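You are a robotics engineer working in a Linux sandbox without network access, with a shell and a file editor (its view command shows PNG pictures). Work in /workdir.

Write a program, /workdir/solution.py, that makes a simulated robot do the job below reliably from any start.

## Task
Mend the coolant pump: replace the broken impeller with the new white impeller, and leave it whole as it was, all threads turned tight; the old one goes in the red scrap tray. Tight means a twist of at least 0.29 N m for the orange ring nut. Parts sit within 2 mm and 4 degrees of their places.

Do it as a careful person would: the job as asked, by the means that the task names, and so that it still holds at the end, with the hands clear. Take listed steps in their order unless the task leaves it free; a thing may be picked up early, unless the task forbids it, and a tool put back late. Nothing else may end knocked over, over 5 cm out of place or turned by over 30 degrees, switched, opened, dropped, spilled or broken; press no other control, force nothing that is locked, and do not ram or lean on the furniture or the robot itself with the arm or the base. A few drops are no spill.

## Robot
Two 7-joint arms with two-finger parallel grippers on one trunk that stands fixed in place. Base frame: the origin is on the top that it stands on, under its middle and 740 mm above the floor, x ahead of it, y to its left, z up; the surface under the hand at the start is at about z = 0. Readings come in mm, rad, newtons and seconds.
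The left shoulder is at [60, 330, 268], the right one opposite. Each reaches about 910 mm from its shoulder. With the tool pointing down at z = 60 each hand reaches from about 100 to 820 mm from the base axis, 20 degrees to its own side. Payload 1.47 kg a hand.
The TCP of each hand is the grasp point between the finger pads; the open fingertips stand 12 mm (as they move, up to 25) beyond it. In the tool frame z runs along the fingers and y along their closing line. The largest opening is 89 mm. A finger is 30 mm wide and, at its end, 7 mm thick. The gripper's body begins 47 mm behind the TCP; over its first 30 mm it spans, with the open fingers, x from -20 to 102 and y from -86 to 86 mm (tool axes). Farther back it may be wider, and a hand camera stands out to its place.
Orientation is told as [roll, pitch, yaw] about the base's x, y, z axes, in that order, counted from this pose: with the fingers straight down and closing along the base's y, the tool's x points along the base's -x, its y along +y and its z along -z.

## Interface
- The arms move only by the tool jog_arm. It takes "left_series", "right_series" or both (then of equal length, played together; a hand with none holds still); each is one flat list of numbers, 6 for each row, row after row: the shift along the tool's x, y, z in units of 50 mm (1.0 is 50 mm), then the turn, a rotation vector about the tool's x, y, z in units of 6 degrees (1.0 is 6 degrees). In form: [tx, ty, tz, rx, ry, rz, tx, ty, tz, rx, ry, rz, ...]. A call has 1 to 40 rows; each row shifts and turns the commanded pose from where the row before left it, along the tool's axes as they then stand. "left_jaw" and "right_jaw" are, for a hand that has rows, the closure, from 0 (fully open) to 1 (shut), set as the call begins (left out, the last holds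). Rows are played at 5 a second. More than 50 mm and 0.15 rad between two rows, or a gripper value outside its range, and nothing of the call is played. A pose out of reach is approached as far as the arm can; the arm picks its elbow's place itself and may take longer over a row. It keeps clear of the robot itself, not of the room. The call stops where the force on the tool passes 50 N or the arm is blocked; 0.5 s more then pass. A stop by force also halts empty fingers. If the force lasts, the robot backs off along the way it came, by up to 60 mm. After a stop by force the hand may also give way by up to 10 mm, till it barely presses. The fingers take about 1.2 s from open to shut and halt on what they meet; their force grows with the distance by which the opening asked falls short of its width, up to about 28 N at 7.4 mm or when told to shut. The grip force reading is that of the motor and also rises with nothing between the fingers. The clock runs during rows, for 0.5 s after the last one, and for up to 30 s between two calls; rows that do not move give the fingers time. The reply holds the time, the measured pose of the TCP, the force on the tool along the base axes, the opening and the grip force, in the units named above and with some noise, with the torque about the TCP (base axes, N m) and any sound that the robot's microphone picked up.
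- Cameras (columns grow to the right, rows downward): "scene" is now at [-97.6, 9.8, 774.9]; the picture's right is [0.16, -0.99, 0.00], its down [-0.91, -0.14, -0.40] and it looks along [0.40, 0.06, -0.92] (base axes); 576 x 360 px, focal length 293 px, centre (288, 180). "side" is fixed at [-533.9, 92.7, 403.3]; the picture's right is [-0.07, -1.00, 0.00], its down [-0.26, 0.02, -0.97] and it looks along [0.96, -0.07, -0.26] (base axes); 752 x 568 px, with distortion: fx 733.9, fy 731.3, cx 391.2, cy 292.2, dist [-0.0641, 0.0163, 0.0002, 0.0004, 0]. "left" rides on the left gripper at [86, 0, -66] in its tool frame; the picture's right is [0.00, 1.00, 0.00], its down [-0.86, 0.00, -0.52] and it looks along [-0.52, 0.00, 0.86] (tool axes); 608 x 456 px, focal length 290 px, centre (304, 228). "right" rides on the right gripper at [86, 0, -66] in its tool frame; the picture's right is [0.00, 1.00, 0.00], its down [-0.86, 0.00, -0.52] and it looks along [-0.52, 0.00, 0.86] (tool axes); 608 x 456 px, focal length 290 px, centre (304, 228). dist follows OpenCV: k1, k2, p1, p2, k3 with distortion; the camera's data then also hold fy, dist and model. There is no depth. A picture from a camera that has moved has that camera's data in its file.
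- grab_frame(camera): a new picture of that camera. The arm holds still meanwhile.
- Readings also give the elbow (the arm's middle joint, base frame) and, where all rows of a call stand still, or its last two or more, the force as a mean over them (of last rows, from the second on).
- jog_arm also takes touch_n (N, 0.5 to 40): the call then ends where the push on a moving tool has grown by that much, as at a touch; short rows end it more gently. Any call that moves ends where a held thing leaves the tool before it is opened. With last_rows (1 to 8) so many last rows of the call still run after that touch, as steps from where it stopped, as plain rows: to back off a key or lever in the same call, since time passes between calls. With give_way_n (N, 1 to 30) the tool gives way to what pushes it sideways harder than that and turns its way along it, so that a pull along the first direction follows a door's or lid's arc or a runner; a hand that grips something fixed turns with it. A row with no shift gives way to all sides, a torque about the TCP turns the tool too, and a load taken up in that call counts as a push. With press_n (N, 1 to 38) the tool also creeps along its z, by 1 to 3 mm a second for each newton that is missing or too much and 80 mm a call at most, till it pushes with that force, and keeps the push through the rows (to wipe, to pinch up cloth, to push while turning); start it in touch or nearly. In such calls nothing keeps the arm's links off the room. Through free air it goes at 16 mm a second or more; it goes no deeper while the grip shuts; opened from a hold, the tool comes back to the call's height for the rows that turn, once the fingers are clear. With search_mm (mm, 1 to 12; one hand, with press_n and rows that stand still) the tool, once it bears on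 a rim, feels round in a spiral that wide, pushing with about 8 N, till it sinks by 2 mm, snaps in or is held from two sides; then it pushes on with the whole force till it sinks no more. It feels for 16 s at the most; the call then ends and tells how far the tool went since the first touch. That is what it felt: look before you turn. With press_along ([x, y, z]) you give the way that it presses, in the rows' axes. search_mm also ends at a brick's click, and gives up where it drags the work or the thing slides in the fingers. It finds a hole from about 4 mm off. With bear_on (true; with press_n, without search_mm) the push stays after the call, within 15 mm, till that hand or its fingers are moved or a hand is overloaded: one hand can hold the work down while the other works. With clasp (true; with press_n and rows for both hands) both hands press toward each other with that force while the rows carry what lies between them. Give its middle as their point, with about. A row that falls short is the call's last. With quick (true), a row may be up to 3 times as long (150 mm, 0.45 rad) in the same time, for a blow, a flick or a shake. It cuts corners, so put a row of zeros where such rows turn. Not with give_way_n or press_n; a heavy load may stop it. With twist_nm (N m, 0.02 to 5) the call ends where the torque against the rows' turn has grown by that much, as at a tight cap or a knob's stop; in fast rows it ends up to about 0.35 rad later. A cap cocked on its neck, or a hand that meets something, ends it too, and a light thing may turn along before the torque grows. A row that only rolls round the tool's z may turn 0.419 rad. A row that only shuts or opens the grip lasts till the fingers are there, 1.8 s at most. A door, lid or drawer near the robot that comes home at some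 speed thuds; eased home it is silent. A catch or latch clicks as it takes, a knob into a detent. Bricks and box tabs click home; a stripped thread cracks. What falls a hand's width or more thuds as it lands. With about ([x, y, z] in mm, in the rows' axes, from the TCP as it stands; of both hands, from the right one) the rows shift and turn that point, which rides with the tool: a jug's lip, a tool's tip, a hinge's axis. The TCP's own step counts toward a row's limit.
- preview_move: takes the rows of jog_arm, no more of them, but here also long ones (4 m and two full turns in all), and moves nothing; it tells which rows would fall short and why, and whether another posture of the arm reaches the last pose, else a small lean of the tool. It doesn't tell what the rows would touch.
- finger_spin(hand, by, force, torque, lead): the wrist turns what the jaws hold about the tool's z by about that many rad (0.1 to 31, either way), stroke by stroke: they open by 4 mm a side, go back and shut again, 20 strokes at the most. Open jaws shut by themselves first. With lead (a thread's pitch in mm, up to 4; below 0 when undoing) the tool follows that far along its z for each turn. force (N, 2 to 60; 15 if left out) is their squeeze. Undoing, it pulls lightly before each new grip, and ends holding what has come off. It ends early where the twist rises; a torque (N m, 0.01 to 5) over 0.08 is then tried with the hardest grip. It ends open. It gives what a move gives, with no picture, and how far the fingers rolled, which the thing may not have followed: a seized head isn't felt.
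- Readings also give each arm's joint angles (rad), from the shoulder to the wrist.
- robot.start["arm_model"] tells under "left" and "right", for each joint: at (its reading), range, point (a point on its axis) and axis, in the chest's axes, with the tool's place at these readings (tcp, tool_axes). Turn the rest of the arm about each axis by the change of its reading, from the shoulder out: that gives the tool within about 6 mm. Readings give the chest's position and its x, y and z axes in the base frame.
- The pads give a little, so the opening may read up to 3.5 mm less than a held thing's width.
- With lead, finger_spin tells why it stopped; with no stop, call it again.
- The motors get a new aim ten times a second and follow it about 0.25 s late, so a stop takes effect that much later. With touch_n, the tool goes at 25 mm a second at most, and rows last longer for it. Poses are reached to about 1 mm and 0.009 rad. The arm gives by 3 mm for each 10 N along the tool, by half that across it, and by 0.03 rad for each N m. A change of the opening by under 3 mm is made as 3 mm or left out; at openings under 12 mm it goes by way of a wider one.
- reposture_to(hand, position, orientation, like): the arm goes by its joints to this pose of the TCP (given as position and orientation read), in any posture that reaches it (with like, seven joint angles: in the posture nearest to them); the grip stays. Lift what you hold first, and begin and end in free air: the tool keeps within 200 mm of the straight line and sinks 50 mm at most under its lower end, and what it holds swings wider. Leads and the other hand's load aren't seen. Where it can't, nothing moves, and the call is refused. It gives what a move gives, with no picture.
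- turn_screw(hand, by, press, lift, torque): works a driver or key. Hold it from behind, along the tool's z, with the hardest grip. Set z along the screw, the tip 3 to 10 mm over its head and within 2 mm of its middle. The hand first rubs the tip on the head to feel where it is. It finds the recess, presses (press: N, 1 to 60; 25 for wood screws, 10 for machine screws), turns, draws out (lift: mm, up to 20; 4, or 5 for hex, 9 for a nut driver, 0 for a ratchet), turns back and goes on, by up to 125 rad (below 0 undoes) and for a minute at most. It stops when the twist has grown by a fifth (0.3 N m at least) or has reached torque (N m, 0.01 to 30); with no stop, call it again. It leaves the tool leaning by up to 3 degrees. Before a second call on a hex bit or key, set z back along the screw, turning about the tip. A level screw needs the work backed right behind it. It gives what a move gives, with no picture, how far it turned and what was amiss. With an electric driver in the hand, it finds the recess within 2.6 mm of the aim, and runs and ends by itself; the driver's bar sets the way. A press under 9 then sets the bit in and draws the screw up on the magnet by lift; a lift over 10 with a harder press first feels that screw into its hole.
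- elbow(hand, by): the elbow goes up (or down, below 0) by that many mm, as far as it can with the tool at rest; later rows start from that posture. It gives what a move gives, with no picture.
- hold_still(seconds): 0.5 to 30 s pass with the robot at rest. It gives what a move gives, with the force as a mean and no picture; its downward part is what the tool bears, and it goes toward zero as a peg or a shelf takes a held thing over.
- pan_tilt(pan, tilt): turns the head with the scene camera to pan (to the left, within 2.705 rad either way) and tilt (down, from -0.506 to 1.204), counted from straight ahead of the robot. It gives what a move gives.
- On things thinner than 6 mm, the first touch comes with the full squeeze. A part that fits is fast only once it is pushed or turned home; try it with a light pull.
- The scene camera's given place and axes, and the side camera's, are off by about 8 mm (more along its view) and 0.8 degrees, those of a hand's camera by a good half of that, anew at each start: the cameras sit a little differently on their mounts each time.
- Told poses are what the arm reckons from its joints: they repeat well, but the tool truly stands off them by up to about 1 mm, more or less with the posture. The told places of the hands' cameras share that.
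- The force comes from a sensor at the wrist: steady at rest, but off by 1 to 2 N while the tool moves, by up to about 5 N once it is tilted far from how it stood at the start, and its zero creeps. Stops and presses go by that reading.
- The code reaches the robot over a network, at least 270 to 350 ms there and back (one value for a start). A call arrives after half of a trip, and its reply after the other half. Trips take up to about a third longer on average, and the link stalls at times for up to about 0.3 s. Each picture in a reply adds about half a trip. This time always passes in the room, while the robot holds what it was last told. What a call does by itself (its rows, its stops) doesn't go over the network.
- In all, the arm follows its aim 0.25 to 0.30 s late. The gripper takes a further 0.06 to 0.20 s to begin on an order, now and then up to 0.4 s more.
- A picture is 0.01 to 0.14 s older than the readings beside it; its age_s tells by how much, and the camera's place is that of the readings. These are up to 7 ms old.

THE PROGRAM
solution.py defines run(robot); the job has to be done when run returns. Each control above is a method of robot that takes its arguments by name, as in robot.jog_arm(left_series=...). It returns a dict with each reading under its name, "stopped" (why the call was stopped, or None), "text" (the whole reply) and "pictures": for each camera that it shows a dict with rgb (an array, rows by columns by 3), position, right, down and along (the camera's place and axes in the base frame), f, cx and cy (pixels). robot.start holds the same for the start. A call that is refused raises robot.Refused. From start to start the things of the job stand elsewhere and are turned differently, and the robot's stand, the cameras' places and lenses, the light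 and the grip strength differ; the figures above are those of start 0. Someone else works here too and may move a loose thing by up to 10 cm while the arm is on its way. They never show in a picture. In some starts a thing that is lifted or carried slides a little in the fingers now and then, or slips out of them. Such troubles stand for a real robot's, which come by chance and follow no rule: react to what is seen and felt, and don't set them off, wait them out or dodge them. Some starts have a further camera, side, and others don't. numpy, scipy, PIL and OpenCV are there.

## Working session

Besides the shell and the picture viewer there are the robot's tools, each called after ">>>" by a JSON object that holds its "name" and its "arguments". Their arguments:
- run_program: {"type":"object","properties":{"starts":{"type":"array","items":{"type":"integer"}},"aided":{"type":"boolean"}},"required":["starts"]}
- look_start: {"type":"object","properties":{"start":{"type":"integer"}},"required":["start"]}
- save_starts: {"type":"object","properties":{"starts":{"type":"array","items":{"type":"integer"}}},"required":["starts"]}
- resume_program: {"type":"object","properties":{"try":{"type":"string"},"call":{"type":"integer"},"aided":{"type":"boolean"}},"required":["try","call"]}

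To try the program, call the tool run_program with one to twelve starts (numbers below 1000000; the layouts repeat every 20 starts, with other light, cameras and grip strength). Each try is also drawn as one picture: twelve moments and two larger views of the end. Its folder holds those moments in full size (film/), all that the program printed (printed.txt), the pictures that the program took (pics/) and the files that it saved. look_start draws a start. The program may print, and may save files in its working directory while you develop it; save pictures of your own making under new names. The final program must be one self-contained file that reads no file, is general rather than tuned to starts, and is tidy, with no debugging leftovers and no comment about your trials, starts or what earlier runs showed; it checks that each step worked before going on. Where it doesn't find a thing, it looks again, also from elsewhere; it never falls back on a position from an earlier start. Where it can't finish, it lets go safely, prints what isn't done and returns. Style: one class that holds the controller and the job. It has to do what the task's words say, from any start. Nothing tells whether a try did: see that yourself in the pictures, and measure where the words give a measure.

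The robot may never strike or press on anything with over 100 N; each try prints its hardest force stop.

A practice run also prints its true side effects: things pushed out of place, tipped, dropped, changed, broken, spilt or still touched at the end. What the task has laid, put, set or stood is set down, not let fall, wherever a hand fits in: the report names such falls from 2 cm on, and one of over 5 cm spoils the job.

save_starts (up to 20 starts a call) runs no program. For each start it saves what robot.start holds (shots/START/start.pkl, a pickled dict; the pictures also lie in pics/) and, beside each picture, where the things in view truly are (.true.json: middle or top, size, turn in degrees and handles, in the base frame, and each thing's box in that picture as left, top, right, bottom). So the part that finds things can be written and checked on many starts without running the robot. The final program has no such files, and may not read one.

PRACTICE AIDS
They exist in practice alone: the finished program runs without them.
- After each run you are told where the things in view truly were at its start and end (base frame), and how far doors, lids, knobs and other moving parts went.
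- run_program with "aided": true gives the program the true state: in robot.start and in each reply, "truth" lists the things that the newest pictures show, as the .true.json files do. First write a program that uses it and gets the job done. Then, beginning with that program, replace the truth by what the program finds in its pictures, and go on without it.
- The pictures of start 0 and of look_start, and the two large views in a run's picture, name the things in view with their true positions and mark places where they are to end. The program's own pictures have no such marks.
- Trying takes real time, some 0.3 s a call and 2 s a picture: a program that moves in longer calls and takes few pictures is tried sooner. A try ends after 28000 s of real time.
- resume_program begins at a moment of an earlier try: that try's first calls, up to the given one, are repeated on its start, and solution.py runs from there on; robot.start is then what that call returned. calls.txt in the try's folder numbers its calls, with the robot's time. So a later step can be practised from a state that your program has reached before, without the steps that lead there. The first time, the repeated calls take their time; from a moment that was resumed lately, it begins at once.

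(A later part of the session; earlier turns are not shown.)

```bash
cd /workdir; wc -l dev/*.py; sed -n 1,420p dev/main.py
```

```text
    95 dev/aid.py
    20 dev/e1.py
    23 dev/e2.py
    26 dev/e3.py
    42 dev/e4.py
    20 dev/e5.py
    12 dev/e6.py
    32 dev/e7.py
    19 dev/e8.py
    19 dev/e9.py
     8 dev/ed.py
    78 dev/fit0.py
    81 dev/fit1.py
    53 dev/lab1.py
    57 dev/lib.py
  1304 dev/main.py
  1055 dev/main_v1.py
     1 dev/model0.py
    13 dev/mont.py
    33 dev/sh.py
    62 dev/t_fake.py
    31 dev/t_fit.py
    28 dev/t_scan.py
    22 dev/t_scene.py
  3134 total
"""Mend the coolant pump: open it, swap the broken impeller for the new one, close it tight.

Lengths are in mm and angles in rad. A tool pose is (x, y, z, yaw, lean): the fingers point
down, leaning about their closing line. All parts are round, so a part's pose is the middle
of its foot and its axis.
"""
import itertools
from types import SimpleNamespace

import cv2
import numpy as np
from scipy.spatial.transform import Rotation, Slerp

UP = np.array([0.0, 0.0, 1.0])
HANDS = ("left", "right")
FULL_OPENING = 89.0
CAMERA_PLACE = np.array([86.35, 0.0, -66.25])
CAMERA_AXES = np.array([[0.0, -0.856, -0.517], [1.0, 0.0, 0.0], [0.0, -0.517, 0.856]])
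UPRIGHT = np.array([1.3, -0.3, -0.75, 0.95, 0.0, 1.1, 0.0])
CRUISE = 135.0
LEANS = (0.0, -0.27, 0.27, -0.5, 0.5)
PITCH = 2.0
LOOSE = 6.0
TIGHT = 0.5
TRAY_FLOOR = 4.0

# Round shapes, in (radius, height). body: the section that hides things; rims: circles that show
# as edges; sides: cones, from one circle to another, whose flanks show as edges.
# seat: height of a part's foot in the pump. shank: the stretch that the pads may take, above which
# nothing is wider. tips: how low the fingers may go on the upright part. rests: the tilts at which
# it comes to rest, and sway: from how far off it falls back to one of them.
NUT = dict(
    body=[(26.4, 0.3), (28.8, 0.3), (28.8, 16.5), (27, 17.6), (17.1, 17.6), (17.1, 13.3), (26.4, 13.3)],
    rims=[(26, 0), (29.2, 0), (29, 16.8), (16.87, 17.9), (16.87, 12.9)], sides=[(29.25, 2, 29.25, 16)],
    radius=29, height=18, width=57.5, opening=78, seat=111, shank=(1, 16), tips=4,
    rests=(0, np.pi / 2, np.pi), sway=0.12)
COVER = dict(
    body=[(0, 0.3), (19.3, 0.3), (19.3, 6.1), (24.1, 6.1), (24.1, 9.5), (10.8, 9.5), (10.8, 26),
          (11.6, 33), (9.6, 40.6), (0, 40.6)],
    rims=[(8, 0), (19.6, 0), (24.4, 5.8), (24.4, 9.8), (11.1, 9.8), (9.85, 40.9), (8.03, 40.9)],
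    sides=[(11.1, 12, 11.1, 24), (12, 33, 9.85, 40.5)],
    radius=24.5, height=41, width=22.5, opening=60, seat=114, shank=(12, 35), tips=14,
    rests=(0, 1.99), sway=0.6)
IMPELLER = dict(
    body=[(0, 0.3), (13.5, 0.3), (14, 1.2), (14, 19), (19, 20.3), (19, 21.7), (6.3, 21.7), (6.3, 50),
          (4.2, 52.5), (0, 52.5)],
    rims=[(13.8, 0), (19.35, 22), (4.5, 52.8)], sides=[(14.4, 2, 14.4, 17), (6.57, 31, 6.57, 50)],
    radius=19, height=53, width=12.9, opening=50, seat=84, shank=(31, 50), tips=38,
    rests=(0, 1.31, 2.11), sway=0.26)
HOUSING = dict(
    body=[(0, 0), (33, 0), (33, 72), (28, 72), (28, 105), (25, 105), (25, 118), (20.5, 118), (20.5, 101),
          (15, 101), (15, 84), (0, 84)],
    rims=[(20.2, 118.3), (21.9, 119.9), (24.15, 119.9)], sides=[], height=120)


class PumpRepair:
    def __init__(self, robot):
        self.robot = robot
        self.state = robot.start
        self.model = robot.start["arm_model"]
        self.chest = np.array(robot.start["chest position"])
        self.hand = None
        self.held = None
        self.mount = {}
        self.pump_seen = {}
        self.parked = {}
        self.fixtures = {}
        self.pump = self.tray = self.mat = None
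        self.nut = SimpleNamespace(name="ring nut", **NUT)
        self.cover = SimpleNamespace(name="inlet cover", **COVER)
        self.old = SimpleNamespace(name="broken impeller", **IMPELLER)
        self.new = SimpleNamespace(name="new impeller", **IMPELLER)
        self.parts = (self.nut, self.cover, self.old, self.new)
        self.housing = SimpleNamespace(name="housing", **HOUSING)
        for shape in (*self.parts, self.housing):
            shape.foot, shape.axis, shape.place = None, UP, "pump"
            shape.section = np.zeros((600, 200), np.uint8)
            cv2.fillPoly(shape.section, [np.int32(np.array(shape.body) * 4 + (0, 40.5))], 1)
        self.new.place, self.new.last = "bench", None

    # ------------------------------------------------------------------ readings and geometry

    def read(self, name, hand=None):
        return np.array(self.state[f"{hand or self.hand}_{name}"], float)

    def tool(self, hand=None):
        """Measured position and axes of a tool."""
        turn = Rotation.from_euler("xyz", self.read("orientation", hand)).as_matrix()
        return self.read("position", hand), turn * (-1, 1, -1)

    def pose(self):
        position, axes = self.tool()
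        return np.r_[position, np.arctan2(-axes[0, 1], axes[1, 1]), np.arctan2(axes[2, 0], -axes[2, 2])]

    @staticmethod
    def axes_of(poses):
        yaw, lean = poses[..., 3], poses[..., 4]
        cy, sy, c, s = np.cos(yaw), np.sin(yaw), np.cos(lean), np.sin(lean)
        rows = [[-c * cy, -sy, -s * cy], [-c * sy, cy, -s * sy], [s, 0 * s, -c]]
        return np.moveaxis(np.array(rows), (0, 1), (-2, -1))

    @staticmethod
    def unit(vectors):
        return vectors / np.maximum(np.linalg.norm(vectors, axis=-1, keepdims=True), 1e-9)

    @staticmethod
    def finger_length(opening):
        """How far the fingertips stand beyond the TCP."""
        return np.interp(opening, [0, 30, 58, 75, 89], [25, 24.5, 21, 17.5, 12.5])

    @staticmethod
    def tilted(tilts, count):
        """Axes at some tilts from the upright, with count headings for each."""
        return [np.array([np.sin(tilt) * np.cos(heading), np.sin(tilt) * np.sin(heading), np.cos(tilt)])
                for tilt in tilts for heading in np.arange(count if np.sin(tilt) > 0.01 else 1) * 2 * np.pi / count]

    @staticmethod
    def resting(part, spot, axis):
        """The foot of a part that has its middle over spot and its lowest point as high as spot."""
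        low = min(height * axis[2] - radius * np.hypot(*axis[:2]) for radius, height in part.rims)
        return spot - np.r_[axis[:2] * part.height / 2, low]

    def ground(self, part, foot, axis):
        """The spot under the middle of a part, as high as its lowest point."""
        return foot - self.resting(part, np.zeros(3), axis)

    def load(self):
        """Foot and axis of the held part."""
        tcp, axes = self.tool()
        return tcp + axes @ self.held.in_hand[0], axes @ self.held.in_hand[1]

    def at_pump(self, spot):
        return np.linalg.norm((spot - self.pump)[:2]) < 30

    def in_tray(self, spot):
        x, y = (spot - self.tray)[:2]
        c, s = np.cos(self.tray_angle), np.sin(self.tray_angle)
        return abs(c * x + s * y) < 70 and abs(c * y - s * x) < 50

    # ------------------------------------------------------------------ arm model and clearance

    def chain(self, hand, joints):
        """Tool positions, tool axes, joint points and joint axes for many postures at once."""
        model = self.model[hand]
        turn, shift = np.tile(np.eye(3), (len(joints), 1, 1)), np.tile(self.chest, (len(joints), 1))
        points, axes = [], []
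        for point, axis, angle in zip(np.array(model["point"]), self.unit(np.array(model["axis"])),
                                      (joints - model["at"]).T):
            points.append(turn @ point + shift)
            axes.append(turn @ axis)
            turn = turn @ Rotation.from_rotvec(np.outer(angle, axis)).as_matrix()
            shift = points[-1] - turn @ point
        return (turn @ np.array(model["tcp"]) + shift, turn @ np.array(model["tool_axes"]).T,
                np.stack(points, 1), np.stack(axes, 1))

    def follow(self, hand, joints, positions, axes):
        """Postures along many tool paths, moving the joints as little as possible like the arm does."""
        joints = np.tile(joints, (len(positions), 1))
        postures = []
        for goal, goal_axes in zip(positions.swapaxes(0, 1), axes.swapaxes(0, 1)):
            for _ in range(2):
                tcp, turn, points, hinges = self.chain(hand, joints)
                jacobian = np.concatenate([np.cross(hinges, tcp[:, None] - points) / 1000, hinges], 2)
                twist = 0.5 * np.cross(turn, goal_axes, axis=1).sum(2)
                miss = np.concatenate([(goal - tcp) / 1000, twist], 1)[..., None]
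                normal = jacobian.swapaxes(1, 2) @ jacobian + 1e-5 * np.eye(6)
                joints = joints + np.clip(jacobian @ np.linalg.solve(normal, miss), -0.6, 0.6)[..., 0]
            postures.append(joints)
        return np.stack(postures, 1)

    def hand_balls(self, opening, load):
        """Balls (x, y, z, radius) in the tool frame: those of the fingers and load, and the rest."""
        tip, half = self.finger_length(opening), opening / 2
        front = [(x, side * (half + 4), tip - 7, 8) for x in (-8, 8) for side in (-1, 1)]
        if load:
            foot, axis = load.in_hand
            across = np.cross(axis, (0, 1, 0))
            for ahead, aside in ((1, 0), (-1, 0), (0, 1), (0, -1)):
                spoke = ahead * across + (0, aside, 0)
                front.append((*(foot + 9 * axis + (load.radius - 8) * spoke), 9))
        front += [(0, side * (half + 12), tip - 38, 17) for side in (-1, 1)]
        rest = [(0, side * (half / 2 + 42), -62, 22) for side in (-1, 1)]
        rest += [(86, 0, -66, 22), (58, 0, -98, 15), (-42, 0, -100, 22), (0, 0, -95, 48),
                 (0, 0, -145, 46), (0, 0, -195, 50), (0, 0, -245, 56)]
        return np.array(front), np.array(rest)

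    def link_balls(self, hand, points, hinges):
        """Balls round an arm's links, from the shoulder to the wrist."""
        inward = -1 if hand == "left" else 1
        shoulder, upper, elbow, wrist = (points[:, i] for i in (1, 2, 3, 4))
        forearm = self.unit(hinges[:, 4] * np.sum(hinges[:, 4] * (elbow - wrist), 1, keepdims=True))
        balls = [(shoulder + inward * 65 * hinges[:, 1], 62), (0.4 * upper + 0.6 * shoulder, 68),
                 (0.8 * upper + 0.2 * shoulder, 60), (elbow, 65), (elbow - inward * 55 * hinges[:, 3], 62),
                 (wrist + 240 * forearm, 55), (wrist + 160 * forearm, 52), (wrist + 80 * forearm, 55),
                 (wrist, 72)]
        return np.stack([np.c_[centre, np.full(len(centre), radius)] for centre, radius in balls], 1)

    @staticmethod
    def carry_balls(balls, positions, axes):
        centres = positions[:, None] + balls[:, :3] @ axes.swapaxes(1, 2)
        return np.concatenate([centres, np.broadcast_to(balls[:, 3:], (*centres.shape[:2], 1))], 2)

    @staticmethod
    def block(centre, top, radius=0.0, half=(0.0, 0.0), angle=0.0):
        """An upright block with rounded corners that stands on the bench."""
        return np.array([centre[0], centre[1], angle, half[0], half[1], radius, top])

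    @staticmethod
    def gap_to_blocks(balls, blocks):
        gap = np.full(balls.shape[:-1], np.inf)
        for x, y, angle, length, depth, radius, top in blocks:
            dx, dy, c, s = balls[..., 0] - x, balls[..., 1] - y, np.cos(angle), np.sin(angle)
            aside = np.hypot(np.maximum(np.abs(c * dx + s * dy) - length, 0),
                             np.maximum(np.abs(c * dy - s * dx) - depth, 0)) - radius
            above = balls[..., 2] - top
            outside = np.hypot(np.maximum(aside, 0), np.maximum(above, 0))
            gap = np.minimum(gap, outside + np.minimum(np.maximum(aside, above), 0))
        return (gap - balls[..., 3]).min(-1)

    @staticmethod
    def gap_between(balls, others):
        gap = np.full(len(balls), np.inf)
        for other in np.moveaxis(others, -2, 0):
            apart = balls[..., :3] - other[..., None, :3]
            distance = np.sqrt(np.einsum("...i,...i", apart, apart))
            gap = np.minimum(gap, (distance - balls[..., 3] - other[..., None, 3]).min(-1))
        return gap

    def room_blocks(self, spared=()):
        """What stands on the bench, but for the things named in spared."""
        blocks = [block for name, group in self.fixtures.items() if name not in spared for block in group]
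        for part in self.parts:
            if part.foot is not None and part.name not in spared:
                middle = part.foot + part.axis * part.height / 2
                slant = np.hypot(*part.axis[:2])
                top = middle[2] + part.height / 2 * abs(part.axis[2]) + part.radius * slant
                blocks.append(self.block(middle, top, part.radius + 0.15 * part.height * slant))
        return blocks

    def spared(self, spot, part=None):
        """Names of the things that the fingers may come near when they work at a spot."""
        names = ["bench", part.name] if part else ["bench"]
        if self.at_pump(spot):
            names += ["pump"] + [p.name for p in self.parts if p.foot is not None and self.at_pump(p.foot)]
        return names

    def robot_blocks(self):
        """The foot of the head's mast and the two columns that carry the arms."""
        blocks = [self.block((0, 0), 85, 50), self.block((-8, 0), 112, 28, (55, 0))]
        for hand in HANDS:
            base = self.model[hand]["point"][0]
            blocks += [self.block(base, 12, 66), self.block(base, 320, 50)]
        return blocks

    def clearance(self, hand, postures, opening, spared=()):
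        """Least gaps to the room and to the robot itself for each posture."""
        tcp, axes, points, hinges = self.chain(hand, postures)
        front, rest = (self.carry_balls(b, tcp, axes) for b in self.hand_balls(opening, self.held))
        links = self.link_balls(hand, points, hinges)
        bench = [self.block((0, 0), 0, 5000)]
        loose = [name for name in spared if name not in self.fixtures]
        room = np.minimum(self.gap_to_blocks(np.concatenate([rest, links], 1), self.room_blocks(loose) + bench),
                          2 * self.gap_to_blocks(front, self.room_blocks(spared) + ([] if spared else bench)))

        other = HANDS[hand == "left"]
        far = self.link_balls(other, *self.chain(other, self.parked[other][None])[2:])[0]
        mast = [(-0.17 * (z - 110), 0, z, 28) for z in range(130, 760, 55)]
        moving = np.concatenate([front, rest, links[:, 3:]], 1)
        own = np.minimum(self.gap_to_blocks(moving, self.robot_blocks()),
                         self.gap_between(moving, np.vstack([far, mast])))
        near_body = np.concatenate([rest, links[:, -1:]], 1)
        return room, np.minimum(own, self.gap_between(near_body, links[:, :3]))

    def strain(self, hand, joints, paths, opening, spared=(), free=0):
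        """Cost of each step of many paths; infinite where the arm cannot or must not go.

        The first `free` steps travel through open air, the rest close in on the spared things.
        """
        postures = self.follow(hand, joints, paths[..., :3], self.axes_of(paths))
        low, high = np.array(self.model[hand]["range"]).T
        slack = np.minimum(postures - low, high - postures).min(2)
        tcp = self.chain(hand, postures.reshape(-1, 7))[0].reshape(*paths.shape[:2], 3)
        least = min(0.15, np.minimum(joints - low, high - joints).min() - 0.04)
        reached = (slack > least) & (np.linalg.norm(tcp - paths[..., :3], axis=2) < 4) & (postures[..., 3] > 0.6)
        reached = np.logical_and.accumulate(reached, 1)
        cost = np.full(reached.shape, np.inf)
        travelling = np.arange(paths.shape[1]) < free
        room_now, own_now = self.clearance(hand, joints[None], opening, () if free else spared)
        for steps, names in ((reached & travelling, ()), (reached & ~travelling, spared)):
            if steps.any():
                room, own = self.clearance(hand, postures[steps], opening, names)
                tight = np.maximum(1 - room / 40, 0) ** 2 * 6 + np.maximum(1 - own / 60, 0) ** 2 * 6
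                clear = (room > np.clip(room_now[0] - 1, 0, 4)) & (own > min(8, own_now[0] - 1))
                cost[steps] = np.where(clear, tight, np.inf)
        return cost + np.maximum(1 - slack / 0.45, 0) * 2

    def routes(self, hand, joints, start, goals, rise, opening, spared, extra=0.0):
        """Ways from start over to each goal and down onto it, cheapest first, as (cost, path)."""
        share = np.linspace(0, 1, 13)[1:, None]
        paths, effort = [], []
        for (goal, toll), bow, lift in itertools.product(
                zip(goals, np.broadcast_to(extra, len(goals))), (0, -90, 90), (None, 0, 70)):
            away = goal[:2] - start[:2]
            if (bow or lift is None) and np.linalg.norm(away) < 50 or (bow and lift is None):
                continue
            over = goal + (0, 0, rise, 0, 0)
            first, last = start.copy(), goal.copy()
            first[2], last[2] = max(start[2], CRUISE), max(over[2], CRUISE)
            if lift is not None:
                first[2] = last[2] = max(first[2], last[2]) + lift
            level = first + share * (last - first)
            level[:, :2] += bow * np.sin(np.pi * share) * self.unit(away[::-1] * (1, -1))
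            level[:, 2] = np.interp(share[:, 0], (0.45, 1) if first[2] > last[2] else (0, 0.55), (first[2], last[2]))
            paths.append(np.vstack([first, level, np.linspace(last, over, 4)[1:], (over + goal) / 2, goal]))
            effort.append(abs(bow) / 150 + (level[:, 2].mean() - over[2]) / 120 + 0.12 * abs(goal[3] - start[3])
                          + 3 * abs(goal[4]) + toll)
        if not paths:
            return []
        paths = np.array(paths)
        cost = self.strain(hand, joints, paths, opening, spared, free=13)
        cost = cost.max(1) + cost[:, -1] + effort
        return [(cost[i], paths[i]) for i in np.argsort(cost) if np.isfinite(cost[i])]

    # ------------------------------------------------------------------ moving

    def rows_through(self, hand, positions, axes):
        here, here_axes = self.tool(hand)
        positions, axes = np.vstack([here, positions]), np.concatenate([[here_axes], axes])
        shifts = np.einsum("nij,ni->nj", axes[:-1], np.diff(positions, axis=0))
        turns = Rotation.from_matrix(axes[:-1].swapaxes(1, 2) @ axes[1:]).as_rotvec()
        return np.c_[shifts / 50, np.degrees(turns) / 6]

    @staticmethod
    def paced(positions, axes, step):
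        """Poses at row spacing along a path, easing in and out."""
        turns = Rotation.from_matrix(axes)
        lengths = np.maximum(np.linalg.norm(np.diff(positions, axis=0), axis=1) / step,
                             (turns[:-1].inv() * turns[1:]).magnitude() / 0.14)
        marks = np.r_[0, np.cumsum(lengths + 1e-6)]
        count = int(np.ceil(marks[-1])) + 2 if marks[-1] > 0.3 else 1
        speed = np.minimum(np.minimum(np.arange(count), np.arange(count)[::-1]) + 1, 3)
        at = np.minimum(np.cumsum(speed) / speed.sum() * marks[-1], marks[-1])
        return np.transpose([np.interp(at, marks, p) for p in positions.T]), Slerp(marks, turns)(at).as_matrix()

    def play(self, rows, opening=None, **guard):
        """Play rows on the working hand. True if the guard, a touch, twist or search, ended them."""
        for first in range(0, len(rows), 40):
            order = {f"{self.hand}_series": np.ravel(rows[first:first + 40]).tolist(), **guard}
            if opening is not None:
                order[f"{self.hand}_jaw"] = float(1 - opening / FULL_OPENING)
            self.state = self.robot.jog_arm(**order)
            stopped = self.state["stopped"] or ""
            if self.held and ("left the tool" in stopped or abs(self.read("grip_width") - self.held.width) > 6):
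                part = self.held
                part.last, part.place, self.held = self.load()[0], "astray", None
                raise RuntimeError(f"the {part.name} slipped out of the fingers")
            if stopped and guard and ("asked" in stopped or "search_mm" in guard):
                return True
            if stopped or "out of reach" in self.state["text"]:
                raise RuntimeError(f"the arm was held up: {stopped or 'out of reach'}")
        return False

    def move(self, *legs, step=40, opening=None, touch=None):
        """Go through legs, each a pose or a path, slowing down between them."""
        here, positions, axes = self.pose(), [], []
        for leg in legs:
            path = np.vstack([here, leg])
            if np.abs(np.diff(path, axis=0)).sum() > 1e-3:
                points, turns = self.paced(path[:, :3], self.axes_of(path), step)
                positions.extend(points)
                axes.extend(turns)
            here = path[-1]
        if not positions:
            return False
        rows = self.rows_through(self.hand, positions, axes)
        return self.play(rows, opening, **({"touch_n": touch} if touch else {}))

    def lifted(self, height):
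        return self.pose() + (0, 0, height, 0, 0)

    def grip(self, opening):
        self.play(np.zeros((1, 6)), opening)

    def allowed(self, path):
        """Whether the robot itself finds a path within reach and clear of its own body."""
        rows = self.rows_through(self.hand, path[:, :3], self.axes_of(path))
        reply = self.robot.preview_move(**{f"{self.hand}_series": rows.ravel().tolist()})
        return "fall short" not in reply["text"]

    def rise_to(self, height):
        """Go straight up to a height, or as near to it as the arm can."""
        for share in (1, 0.6, 0.3):
            goal = self.lifted(share * (height - self.pose()[2]))
            if height > self.pose()[2] and self.allowed(goal[None]):
                self.move(goal, step=25)
                return

    def raise_elbow(self):
        """Bring the elbow back up when it has drifted far to one side."""
        _, _, points, _ = self.chain(self.hand, self.read("joint angles")[None])
        shoulder, elbow, wrist = points[0, [1, 3, 4]]
        line = self.unit(wrist - shoulder)
        spoke = elbow - shoulder - line * (line @ (elbow - shoulder))
        gain = np.linalg.norm(spoke) * np.hypot(*line[:2]) - spoke[2]
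        if gain > 45 and abs(self.read("joint angles")[6]) < 2.1:
            self.state = self.robot.elbow(hand=self.hand, by=float(gain - 5))

    def around(self, yaw):
        return yaw + np.radians(np.arange(-300, 301, 30))

    def travel(self, goals, rise, opening=None, spared=(), extra=0.0):
        """Go to `rise` above the best of the goal poses, each with its extra cost, and return that pose."""
        self.raise_elbow()
        width = float(self.read("grip_width")) if opening is None else opening
        routes = self.routes(self.hand, self.read("joint angles"), self.pose(), goals, rise, width, spared, extra)
        refused = []
        for _, path in routes:
            if len(refused) >= 16:
                break
            if sum(np.abs(path[-1, 3:] - end).sum() < 0.1 for end in refused) >= 2:
```

```bash
cd /workdir; sed -n 420,880p dev/main.py
```

```text
            if sum(np.abs(path[-1, 3:] - end).sum() < 0.1 for end in refused) >= 2:
                continue
            if self.allowed(path):
                self.move(path[0], path[1:13], path[15], opening=opening)
                return path[-1]
            refused.append(path[-1, 3:])
        raise RuntimeError("no clear way for this hand")

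    def swing(self, hand, posture):
        """Take an arm to a posture by its joints, high above the bench."""
        tcp, axes, _, _ = self.chain(hand, posture[None])
        orientation = Rotation.from_matrix(axes[0] * (-1, 1, -1)).as_euler("xyz")
        self.state = self.robot.reposture_to(hand=hand, position=tcp[0].tolist(),
                                             orientation=orientation.tolist(), like=posture.tolist())
        if self.state["stopped"]:
            raise RuntimeError(f"the arm was held up: {self.state['stopped']}")

    def park(self, hand):
        self.swing(hand, UPRIGHT)
        self.parked[hand] = self.read("joint angles", hand)

    def ready(self, hand):
        """A posture with the fingers pointing down well above the bench, towards the pump."""
        away = self.pump[:2] - self.model[hand]["point"][0][:2]
        heading = np.arctan2(away[1], away[0])
        joints = np.array([heading * self.model[hand]["axis"][0][2], -0.45, 0, 2.15, 0, np.pi - 1.7, 0])
        return joints, np.r_[self.chain(hand, joints[None])[0][0], heading + np.pi, 0]

    def stow(self):
        if self.hand:
            self.rise_to(340)
            self.park(self.hand)
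            self.hand = None

    def use(self, hand):
        if hand != self.hand:
            self.stow()
            self.swing(hand, self.ready(hand)[0])
            self.hand = hand
        if hand not in self.mount:
            self.calibrate()
        self.pump = self.housing.foot = self.pump_seen[hand]

    def ease(self, hand, part, foot, axis=UP):
        """What it costs a hand to grip a part at some pose, for each lean of the fingers that it can."""
        joints, start = self.ready(hand)
        elbow_room = np.array([[*self.model[hand]["point"][0][:2], 450, 430]])
        cramped = self.gap_to_blocks(elbow_room, self.fixtures.get("panel", [])) < 0
        routes = self.routes(hand, joints, start, self.grips(part, foot, axis, start[3]), 40, part.opening,
                             self.spared(foot, part), 2 * cramped)
        return {path[-1, 4]: cost for cost, path in routes[::-1]}

    def effort(self, hand, part, place):
        """What it costs a hand to take a part to a place; dear if it has to be left on the bench between."""
        taking = self.ease(hand, part, part.foot, part.axis)
        leaving = self.ease(hand, part, self.destination(part, place)) if place != "bench" else {}
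        return min((cost + leaving.get(lean, 20) for lean, cost in taking.items()), default=np.inf)

    def destination(self, part, place):
        if place == "tray":
            return self.tray + TRAY_FLOOR * UP
        return self.pump + (part.seat + (LOOSE if part is self.nut else 0)) * UP

    # ------------------------------------------------------------------ pictures

    def photo(self, camera=None):
        camera = camera or self.hand
        return self.develop(self.robot.grab_frame(camera=camera)["pictures"][camera], camera)

    def develop(self, picture, camera):
        """A picture with its camera, its edge directions and what the fingers hide."""
        view = SimpleNamespace(
            rgb=picture["rgb"], f=picture["f"], centre=np.array([picture["cx"], picture["cy"]]) - 0.5,
            told=(np.array(picture["position"]), np.c_[picture["right"], picture["down"], picture["along"]]))
        view.eye, view.axes = self.mounted(view, self.mount.get(camera, np.zeros(6)))
        soft = cv2.GaussianBlur(np.sqrt(view.rgb.astype(np.float32) / 255), (0, 0), 0.9)
        view.gx, view.gy = cv2.Sobel(soft, -1, 1, 0) / 8, cv2.Sobel(soft, -1, 0, 1) / 8
        xx, yy, xy = (cv2.GaussianBlur((a * b).sum(2), (0, 0), 0.8)
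                      for a, b in ((view.gx, view.gx), (view.gy, view.gy), (view.gx, view.gy)))
        view.noise = max(float(np.sqrt(np.median(xx + yy))), 0.001)
        view.grain = np.dstack([xx - yy, 2 * xy]) / (xx + yy + (2.5 * view.noise) ** 2)[..., None]
        view.hidden = np.ones(view.rgb.shape[:2], np.uint8)
        view.hidden[3:-3, 3:-3] = 0
        if camera in HANDS:
            view.tool_axes = view.told[1] @ CAMERA_AXES.T
            view.tcp = view.told[0] - view.tool_axes @ CAMERA_PLACE
            self.hide_fingers(view, float(self.read("grip_width", camera)), 3 if camera in self.mount else 31)
        view.grain[view.hidden > 0] = 0
        return view

    def hide_fingers(self, view, opening, margin):
        half, tip = opening / 2, self.finger_length(opening)
        pad = [(15.5, half, half + 8, tip, tip - 20), (15.5, half, half + 13, tip - 20, tip - 45)]
        link = [(18, half + 3, half + 26, tip - 38, tip - 55), (20, half + 6, half + 45, tip - 70, tip - 80)]
        mask = np.zeros_like(view.hidden)
        for side, boxes in itertools.product((-1, 1), (pad, link)):
            corners = np.array([(x, side * y, z) for wide, *span in boxes
                                for x in (-wide, wide) for y in span[:2] for z in span[2:]])
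            pixels = self.project(view, view.tcp + corners @ view.tool_axes.T)
            cv2.fillConvexPoly(mask, cv2.convexHull(np.int32(pixels)), 1)
        view.hidden |= cv2.dilate(mask, np.ones((margin, margin), np.uint8))

    @staticmethod
    def mounted(view, offset):
        """Place and axes of a camera that sits off its told ones by a shift and a turn."""
        eye, axes = view.told
        return eye + axes @ offset[:3], axes @ Rotation.from_rotvec(offset[3:]).as_matrix()

    @staticmethod
    def project(view, points):
        local = (points - view.eye) @ view.axes
        return view.centre + view.f * local[..., :2] / np.maximum(local[..., 2:], 1)

    @staticmethod
    def cast(view, pixels, height):
        """Where the rays through pixels meet a level plane."""
        rays = np.c_[(np.atleast_2d(pixels) - view.centre) / view.f, np.ones(len(np.atleast_2d(pixels)))] @ view.axes.T
        return view.eye + rays * (height - view.eye[2]) / np.minimum(rays[:, 2:], -1e-3)

    @staticmethod
    def sample(image, pixels):
        pixels = pixels.astype(np.float32)
        return cv2.remap(image, pixels[..., 0], pixels[..., 1], cv2.INTER_LINEAR)

    @staticmethod
    def colours(view):
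        """Masks of the plain colours of the bench, judged against the white of the table."""
        rgb = cv2.GaussianBlur(view.rgb.astype(np.float32), (0, 0), 0.7) + 1
        pale = (rgb.min(2) > 0.86 * rgb.max(2)) & (rgb.min(2) > 70)
        white = np.median(rgb[pale], 0) if pale.mean() > 0.03 else np.ones(3)
        hue, colour, _ = cv2.split(cv2.cvtColor(np.float32(rgb / white), cv2.COLOR_RGB2HSV))
        lit = rgb.max(2) > 40
        return SimpleNamespace(
            mat=lit & (hue > 195) & (hue < 222) & (colour > 0.13) & (colour < 0.36),
            blue=lit & (hue > 210) & (hue < 235) & (colour > 0.55),
            red=lit & ((hue < 14) | (hue > 350)) & (colour > 0.4),
            orange=lit & (hue >= 15) & (hue < 38) & (colour > 0.36))

    @staticmethod
    def blobs(mask, least):
        """Connected patches as arrays of pixels, the largest first."""
        _, labels, stats, _ = cv2.connectedComponentsWithStats(mask.astype(np.uint8))
        sizes = stats[1:, cv2.CC_STAT_AREA]
        return [np.argwhere(labels == i + 1)[:, ::-1] for i in np.argsort(-sizes) if sizes[i] >= least]

    # ------------------------------------------------------------------ fitting round shapes

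    def outline(self, shape, foot, axis, eye):
        """Points and tangents of a shape's rims and flanks as seen from eye."""
        towards = eye - foot - axis * (axis @ (eye - foot))
        reach = max(np.linalg.norm(towards), 1e-6)
        frame = np.array([towards / reach, np.cross(axis, towards / reach), axis])
        points, tangents = [], []
        for radius, height in shape.rims:
            angle = np.linspace(0, 2 * np.pi, int(14 + 1.5 * radius), endpoint=False)
            points.append(np.c_[radius * np.cos(angle), radius * np.sin(angle), 0 * angle + height])
            tangents.append(np.c_[-np.sin(angle), np.cos(angle), 0 * angle])
        for (radius, low, last, high), side in itertools.product(shape.sides, (-1, 1)):
            slope, heights = (last - radius) / (high - low), np.arange(low, high + 1, 2.5)
            angle = side * np.arccos(np.clip((radius + slope * (axis @ (eye - foot) - low)) / reach, -1, 1))
            spoke = np.array([np.cos(angle), np.sin(angle), 0])
            points.append(np.outer(radius + slope * (heights - low), spoke) + np.outer(heights, UP))
            tangents.append([UP + slope * spoke] * len(heights))
        return foot + np.vstack(points) @ frame, np.vstack(tangents) @ frame

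    def in_sight(self, points, eye, solids):
        """Which points no solid, given as (shape, foot, axis), hides from eye."""
        rays = points[:, None] + self.unit(eye - points)[:, None] * np.arange(1, 75, 1.5)[:, None]
        clear = np.ones(len(points), bool)
        for shape, foot, axis in solids:
            height = (rays - foot) @ axis
            radius = np.sqrt(np.maximum(np.sum((rays - foot) ** 2, 2) - height ** 2, 0))
            rows, columns = np.clip(height * 4 + 40.5, 0, 599), np.clip(radius * 4 + 0.5, 0, 199)
            clear &= ~shape.section[rows.astype(int), columns.astype(int)].any(1)
        return clear

    def solids(self, but):
        """What stands about and may hide the edges of a shape."""
        return [(s, s.foot, s.axis) for s in (*self.parts, self.housing) if s is not but and s.foot is not None]

    def normals(self, view, points, tangents):
        pixels = self.project(view, points)
        return pixels, self.unit(self.project(view, points + 0.2 * tangents) - pixels)[..., ::-1] * (1, -1)

    def agreement(self, view, shape, foot, axis, shifts=np.zeros((1, 3))):
        """How well the picture's edges run along a shape's outline, up to 1, for many shifts of it."""
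        points, tangents = self.outline(shape, foot, axis, view.eye)
        shown = self.in_sight(points, view.eye, [(shape, foot, axis)])
        whole = shown.sum()
        beside = [solid for solid in self.solids(shape) if np.linalg.norm((solid[1] - foot)[:2]) < 90]
        shown[shown] = self.in_sight(points[shown], view.eye, beside)
        if not shown.any():
            return np.zeros(len(shifts))
        x, y = self.normals(view, points[shown], tangents[shown])[1].T
        pixels = self.project(view, points[shown] + shifts[:, None])
        total = np.einsum("npk,pk->n", self.sample(view.grain, pixels), np.c_[x * x - y * y, 2 * x * y])
        return total / np.maximum(self.sample(1 - view.hidden, pixels).sum(1), 0.5 * whole)

    def search(self, view, shape, poses, spans, plane=np.eye(3)[:2]):
        """The best (agreement, foot, axis) near some poses.

        spans tells how far to look along the plane's two directions and along the line of sight.
        """
        sight = poses[0][0] - view.eye
        steps = 1.6 * np.linalg.norm(sight) / view.f * np.array([1, 1, 5])
        grid = np.meshgrid(*[np.arange(-int(span / step), int(span / step) + 1) * step
                             for span, step in zip(spans, steps)])
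        shifts = np.reshape(grid, (3, -1)).T @ np.vstack([plane, self.unit(sight)])
        best = (-1, *poses[0])
        for foot, axis in poses:
            scores = np.concatenate([self.agreement(view, shape, foot, axis, shifts[i:i + 20000])
                                     for i in range(0, len(shifts), 20000)])
            if scores.max() > best[0]:
                best = (scores.max(), foot + shifts[scores.argmax()], axis)
        return best

    def nearest_edges(self, view, pixels, normals, reach):
        """Offsets along the normals to the most telling edge near each pixel, and their weights."""
        steps = np.arange(-reach, reach + 0.1, 0.5)
        line = pixels[:, None] + normals[:, None] * steps[:, None]
        gx, gy = self.sample(view.gx, line), self.sample(view.gy, line)
        across = np.linalg.norm(gx * normals[:, None, :1] + gy * normals[:, None, 1:], axis=2)
        square = across ** 2 > 0.8 * (gx ** 2 + gy ** 2).sum(2)
        before, here, after = across[:, :-2], across[:, 1:-1], across[:, 2:]
        peaks = (here >= before) & (here > after) & square[:, 1:-1]
        merit = peaks * np.sqrt(here) * np.exp(-(steps[1:-1] / reach) ** 2)
        pick = np.arange(len(pixels)), merit.argmax(1)
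        bend = np.minimum(before[pick] - 2 * here[pick] + after[pick], -1e-9)
        offsets = steps[1:-1][pick[1]] + peaks[pick] * 0.25 * (before[pick] - after[pick]) / bend
        weights = peaks[pick] * np.minimum(here[pick] / (6 * view.noise), 1)
        return offsets, weights * (self.sample(view.hidden, pixels[:, None])[:, 0] == 0)

    def refine(self, scene, values, spread, start=None, reaches=(4, 3, 2.5, 2, 2)):
        """Fit numbers, known to within spread, so that outlines lie on edges.

        scene(values) lists the sightings as (view, shape, foot, axis).
        """
        prior, values = values, values if start is None else start
        for reach in reaches:
            edges, weights = [], []
            for view, shape, foot, axis in scene(values):
                points, tangents = self.outline(shape, foot, axis, view.eye)
                pixels, normals = self.normals(view, points, tangents)
                offsets, weight = self.nearest_edges(view, pixels, normals, reach)
                edges.append((pixels + normals * offsets[:, None], normals))
                weights.append(weight * self.in_sight(points, view.eye, [(shape, foot, axis), *self.solids(shape)]))

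            def misses(trial):
                return np.concatenate([
                    np.sum((self.project(view, self.outline(*rest, view.eye)[0]) - pixels) * normals, 1)
                    for (view, *rest), (pixels, normals) in zip(scene(trial), edges)])

            miss, change = misses(values), np.zeros(len(values))
            slopes = np.transpose([(misses(values + 1e-3 * nudge) - miss) * 1e3 for nudge in np.diag(spread)])
            for _ in range(6):
                trust = np.concatenate(weights) / (1 + ((miss + slopes @ change) / (reach / 4)) ** 2)
                change = -np.linalg.solve(slopes.T @ (slopes * trust[:, None]) + np.eye(len(values)),
                                          slopes.T @ (trust * miss) + (values - prior) / spread)
            values = values + change * spread
        return values

    def settle(self, view, shape, start, prior, spread, frame=np.eye(3)):
        """Fine fit of one shape, from a start pose, as (agreement, foot, axis).

        spread tells how far it may shift along and turn about the frame's axes from its prior pose.
        """
        half = shape.height / 2

        def placed(values):
            axis = Rotation.from_rotvec(frame @ values[3:]).apply(prior[1])
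            return prior[0] + frame @ values[:3] + half * (prior[1] - axis), axis

        shift = start[0] - prior[0] + half * (start[1] - prior[1])
        values = self.refine(lambda v: [(view, shape, *placed(v))], np.zeros(6), np.array(spread),
                             np.r_[shift @ frame, np.cross(prior[1], start[1]) @ frame])
        return (self.agreement(view, shape, *placed(values))[0], *placed(values))

    def calibrate(self):
        """Look at the pump from several sides to learn its axis and how the hand camera is mounted."""
        shapes = [part for part in (self.nut, self.cover) if part.place == "pump"] or [self.housing]
        shape, first = shapes[0], not self.mount
        self.travel(np.array([(*self.pump[:2], 215, yaw, 0) for yaw in self.around(self.pose()[3])]), 0, FULL_OPENING)
        views = [self.photo()]
        score, foot, _ = self.search(views[0], shape, [(shape.foot, UP)], (35, 35, 0))
        if score < 0.3:
            raise RuntimeError("the pump is not where it seemed to be")
        if first:
            self.shift_scene(foot - shape.foot)
        self.move((*self.pump[:2], 185, self.pose()[3], 0))
        low, high = self.free_turn()
        low = max(low, high - 4.4)
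        for angle in (low, (high - low) / 2, (high - low) / 2):
            self.roll(angle)
            views.append(self.photo())
        sightings = [self.search(view, shape, [(shape.foot, UP)], (18, 18, 10))[1] for view in views]
        lines = np.vstack([np.c_[-view.told[1], np.eye(3)[:, :2]] for view in views])
        wanted = np.concatenate([foot - (0, 0, shape.foot[2]) for foot in sightings])
        guess = np.linalg.lstsq(lines, wanted, rcond=None)[0]

        def scene(values):
            for view in views:
                view.eye, view.axes = self.mounted(view, values[:6])
            return [(view, s, np.r_[values[6 + 2 * i:8 + 2 * i], s.foot[2]], UP)
                    for view in views for i, s in enumerate(shapes)]

        centres = np.tile(guess[3:], len(shapes))
        values = self.refine(scene, np.r_[np.zeros(6), centres], np.r_[[5] * 3, [0.008] * 3, [5] * len(centres)],
                             np.r_[guess[:3], 0, 0, 0, centres], (6, 4, 3, 2.5, 2, 2))
        if min(self.agreement(*sighting)[0] for sighting in scene(values)) < 0.3:
            raise RuntimeError("the hand camera could not be calibrated")
        self.mount[self.hand], self.pump_seen[self.hand] = values[:6], np.r_[values[6:8], 0]
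        if first:
            self.shift_scene(self.pump_seen[self.hand] - self.pump)

    def shift_scene(self, shift):
        """Move all that the scene camera found by its error at the pump."""
        shift = shift * (1, 1, 0)
        self.pump, self.tray, self.mat = self.pump + shift, self.tray + shift, np.float32(self.mat + shift[:2])
        for block in itertools.chain(*self.fixtures.values()):
            block[:2] += shift[:2]
        for shape in (*self.parts, self.housing):
            if shape.foot is not None:
                shape.foot = shape.foot + shift

    # ------------------------------------------------------------------ finding things

    def survey(self):
        """With both arms out of the way, find the things on the bench from the head."""
        for hand in HANDS:
            self.park(hand)
        for pan in (0.1, 0.6, -0.4):
            self.state = self.robot.pan_tilt(pan=pan, tilt=1.15)
            if self.read_bench(self.photo("scene")):
                if pan != 0.1:
                    self.state = self.robot.pan_tilt(pan=0.1, tilt=1.15)
                return
        raise RuntimeError("the pump and the tray were not found")

    def read_bench(self, view):
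        masks = self.colours(view)
        patches = self.blobs(cv2.morphologyEx(np.uint8(masks.mat), cv2.MORPH_OPEN, np.ones((5, 5))), 150)
        spots = [(blob.min(0) + blob.max(0)) / 2 for blob in self.blobs(masks.orange, 18)]
        if not patches or not spots or not self.find_tray(view):
            return False
        cloth = np.vstack([self.cast(view, patch, 0)[:, :2] for patch in patches if len(patch) > len(patches[0]) / 6])
        self.mat = cv2.convexHull(np.float32(cloth))[:, 0]
        surround = cv2.blur(np.float32(masks.mat), (61, 61))
        spots.sort(key=lambda spot: -surround[int(spot[1]), int(spot[0])])
        self.pump = self.cast(view, spots[0], NUT["seat"] + 6)[0] * (1, 1, 0)
        if cv2.pointPolygonTest(self.mat, tuple(self.pump[:2]), True) < 30:
            return False
        self.housing.foot = self.pump
        for part in (self.nut, self.cover, self.old):
            part.foot = self.pump + part.seat * UP
        along = self.unit(self.tray - self.pump)
        angle = np.arctan2(along[1], along[0])
        self.fixtures["pump"] = [self.block(self.pump, 12, 4, (48, 38), angle), self.block(self.pump, 75, 37),
                                 self.block(self.pump, 120, 29),
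                                 self.block(self.pump - 52 * along, 102, 9, (8, 0), angle)]
        self.find_leaflet(view, spots[1:])
        for patch in self.blobs(masks.blue, 2500)[:1]:
            back = np.cross(along, UP) * np.sign(np.cross(along, UP) @ self.pump)
            near = np.percentile(self.cast(view, patch, 0) @ back, 0.5) - 25
            self.fixtures["panel"] = [self.block(back * (near + 500), 2000, 0, (2000, 500), angle)]
        return True

    def find_tray(self, view):
        """Match the tray's rectangle to the red in a picture."""
        ticks = np.arange(-800, 800, 4.0)
        plane = np.dstack([*np.meshgrid(ticks + 300, ticks), np.full((len(ticks),) * 2, 18.0)])
        votes = np.where(self.colours(view).red, 1, -1) * (1 - view.hidden)
        votes = self.sample(np.float32(votes), self.project(view, plane))
        x, y = np.meshgrid(*[np.arange(-112, 113, 4.0)] * 2)
        best = (0, None, None)
        for angle in np.radians(np.arange(0, 180, 5)):
            out = np.maximum(np.abs(x * np.cos(angle) + y * np.sin(angle)) - 77,
                             np.abs(y * np.cos(angle) - x * np.sin(angle)) - 57)
            pattern = np.where(out < 0, 1, np.where(out < 16, -1, 0))
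            scores = cv2.filter2D(votes, -1, np.float32(pattern / np.abs(pattern).sum()))
            if scores.max() > best[0]:
                best = (scores.max(), plane.reshape(-1, 3)[scores.argmax()] * (1, 1, 0), angle)
        if best[0] < 0.45:
            return False
        _, self.tray, self.tray_angle = best
        self.fixtures["tray"] = [
            self.block(self.tray[:2] + out * np.array([np.cos(angle), np.sin(angle)]), 30, 4, (0, half), angle)
            for angle, out, half in zip(self.tray_angle + np.arange(4) * np.pi / 2, (73, 53) * 2, (53, 73) * 2)]
        return True

    def find_leaflet(self, view, spots):
        """Place the standing leaflet by the two large orange figures in its lower row."""
        figures = [self.cast(view, spot, 55)[0] * (1, 1, 0) for spot in spots]
        pairs = [(abs(np.linalg.norm(a - b) - 270), a, b) for a, b in itertools.combinations(figures, 2)]
        pairs = [pair for pair in pairs if pair[0] < 25]
        if pairs:
            _, a, b = min(pairs, key=lambda pair: pair[0])
            back = self.unit(np.cross(a - b, UP))
            back *= np.sign(back @ (a - self.pump))
            self.fixtures["leaflet"] = [
                self.block((a + b) / 2 + back * (front + 165) / 2, top, 0, ((165 - front) / 2, 218),
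                           np.arctan2(back[1], back[0]))
                for front, top in ((-46, 45), (-18, 90), (10, 135), (38, 180), (66, 225), (94, 270))]
        else:
            self.fixtures["leaflet"] = [self.block(figure, 270, 120) for figure in figures]

    def right_colour(self, view, part, foot, axis):
        """Tell the brown impeller from the white one."""
        pixels = self.project(view, foot + np.outer(np.linspace(36, 50, 8), axis))
        red, _, blue = np.median(self.sample(view.rgb, pixels[None])[0], 0)
        return part not in (self.old, self.new) or (red > 1.4 * blue) == (part is self.old)

    def fit_freely(self, view, part, poses, spans):
        """The best fit near some poses for a part that may lean on something."""
        start = self.search(view, part, poses, spans)[1:]
        return self.settle(view, part, start, start, (4, 4, 4, 0.08, 0.08, 0.15))

    def fit_at_rest(self, view, part, foot, axis, span):
        """The best fit near a pose for a part that rests on the bench, in the tray or on the pump's axis."""
        if self.at_pump(foot):
            start = self.search(view, part, [(foot, UP)], (span, span, 8))[1:]
            return self.settle(view, part, start, (np.r_[self.pump[:2], start[0][2]], UP),
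                               (0.5, 0.5, 4, 0.012, 0.012, 0.012))
        spot = self.ground(part, foot, axis)
        spot[2] = TRAY_FLOOR if self.in_tray(spot) else 0
        tilt = min(part.rests, key=lambda rest: abs(np.cos(rest) - axis[2]))
        axis = np.r_[np.sin(tilt) * self.unit(axis[:2]), np.cos(tilt)]
        axes = [Rotation.from_rotvec(turn * UP).apply(axis) for turn in (0, -0.15, 0.15)[:1 + 2 * (np.sin(tilt) > 0.1)]]
        start = self.search(view, part, [(self.resting(part, spot, a), a) for a in axes], (span, span, 0))[1:]
        return self.settle(view, part, start, start, (3, 3, 0.7, 0.008, 0.008, 0.1))

    def spot(self, view, part):
        """Find a part near its last pose; True and noted if it is there."""
        found = self.fit_at_rest(view, part, part.foot, part.axis, 12)
        if found[0] < 0.62:
            free = self.fit_freely(view, part, [(part.foot, part.axis)], (12, 12, 16))
            found = free if free[0] > found[0] + 0.08 else found
        seen = found[0] > 0.36 and self.right_colour(view, part, *found[1:])
        if seen:
            part.foot, part.axis = found[1:]
        return seen

    def spot_on_pump(self, view, part):
        """Look whether a part has fallen onto the pump; True and noted if it has."""
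        middle = self.pump + (part.seat + 12 + part.height / 2) * UP
        poses = [(middle - axis * part.height / 2, axis) for axis in self.tilted((0, 0.14, 0.3), 8)]
        score, foot, axis = self.fit_freely(view, part, poses, (22, 22, 22))
        seen = score > 0.5 and foot[2] > 80 and self.right_colour(view, part, foot, axis)
        if seen:
            part.foot, part.axis = foot, axis
        return seen

    def open_to(self, eye, spots):
        """Which spots just above the bench nothing known hides from eye."""
        lines = spots[:, None] + (eye - spots)[:, None] * np.r_[0, np.geomspace(0.03, 0.9, 14)][:, None]
        balls = np.concatenate([lines, np.zeros((*lines.shape[:2], 1))], 2)
        return self.gap_to_blocks(balls, self.room_blocks() + self.robot_blocks()) > 0

    def scan(self, view, part, tilts):
        """Look for a part on the bench anywhere in a picture; True and noted if it is there."""
        ticks = np.arange(-420, 421, 2.5)
        plane = np.dstack([*np.meshgrid(ticks + view.eye[0], ticks + view.eye[1]), np.full((len(ticks),) * 2, 16.0)])
```

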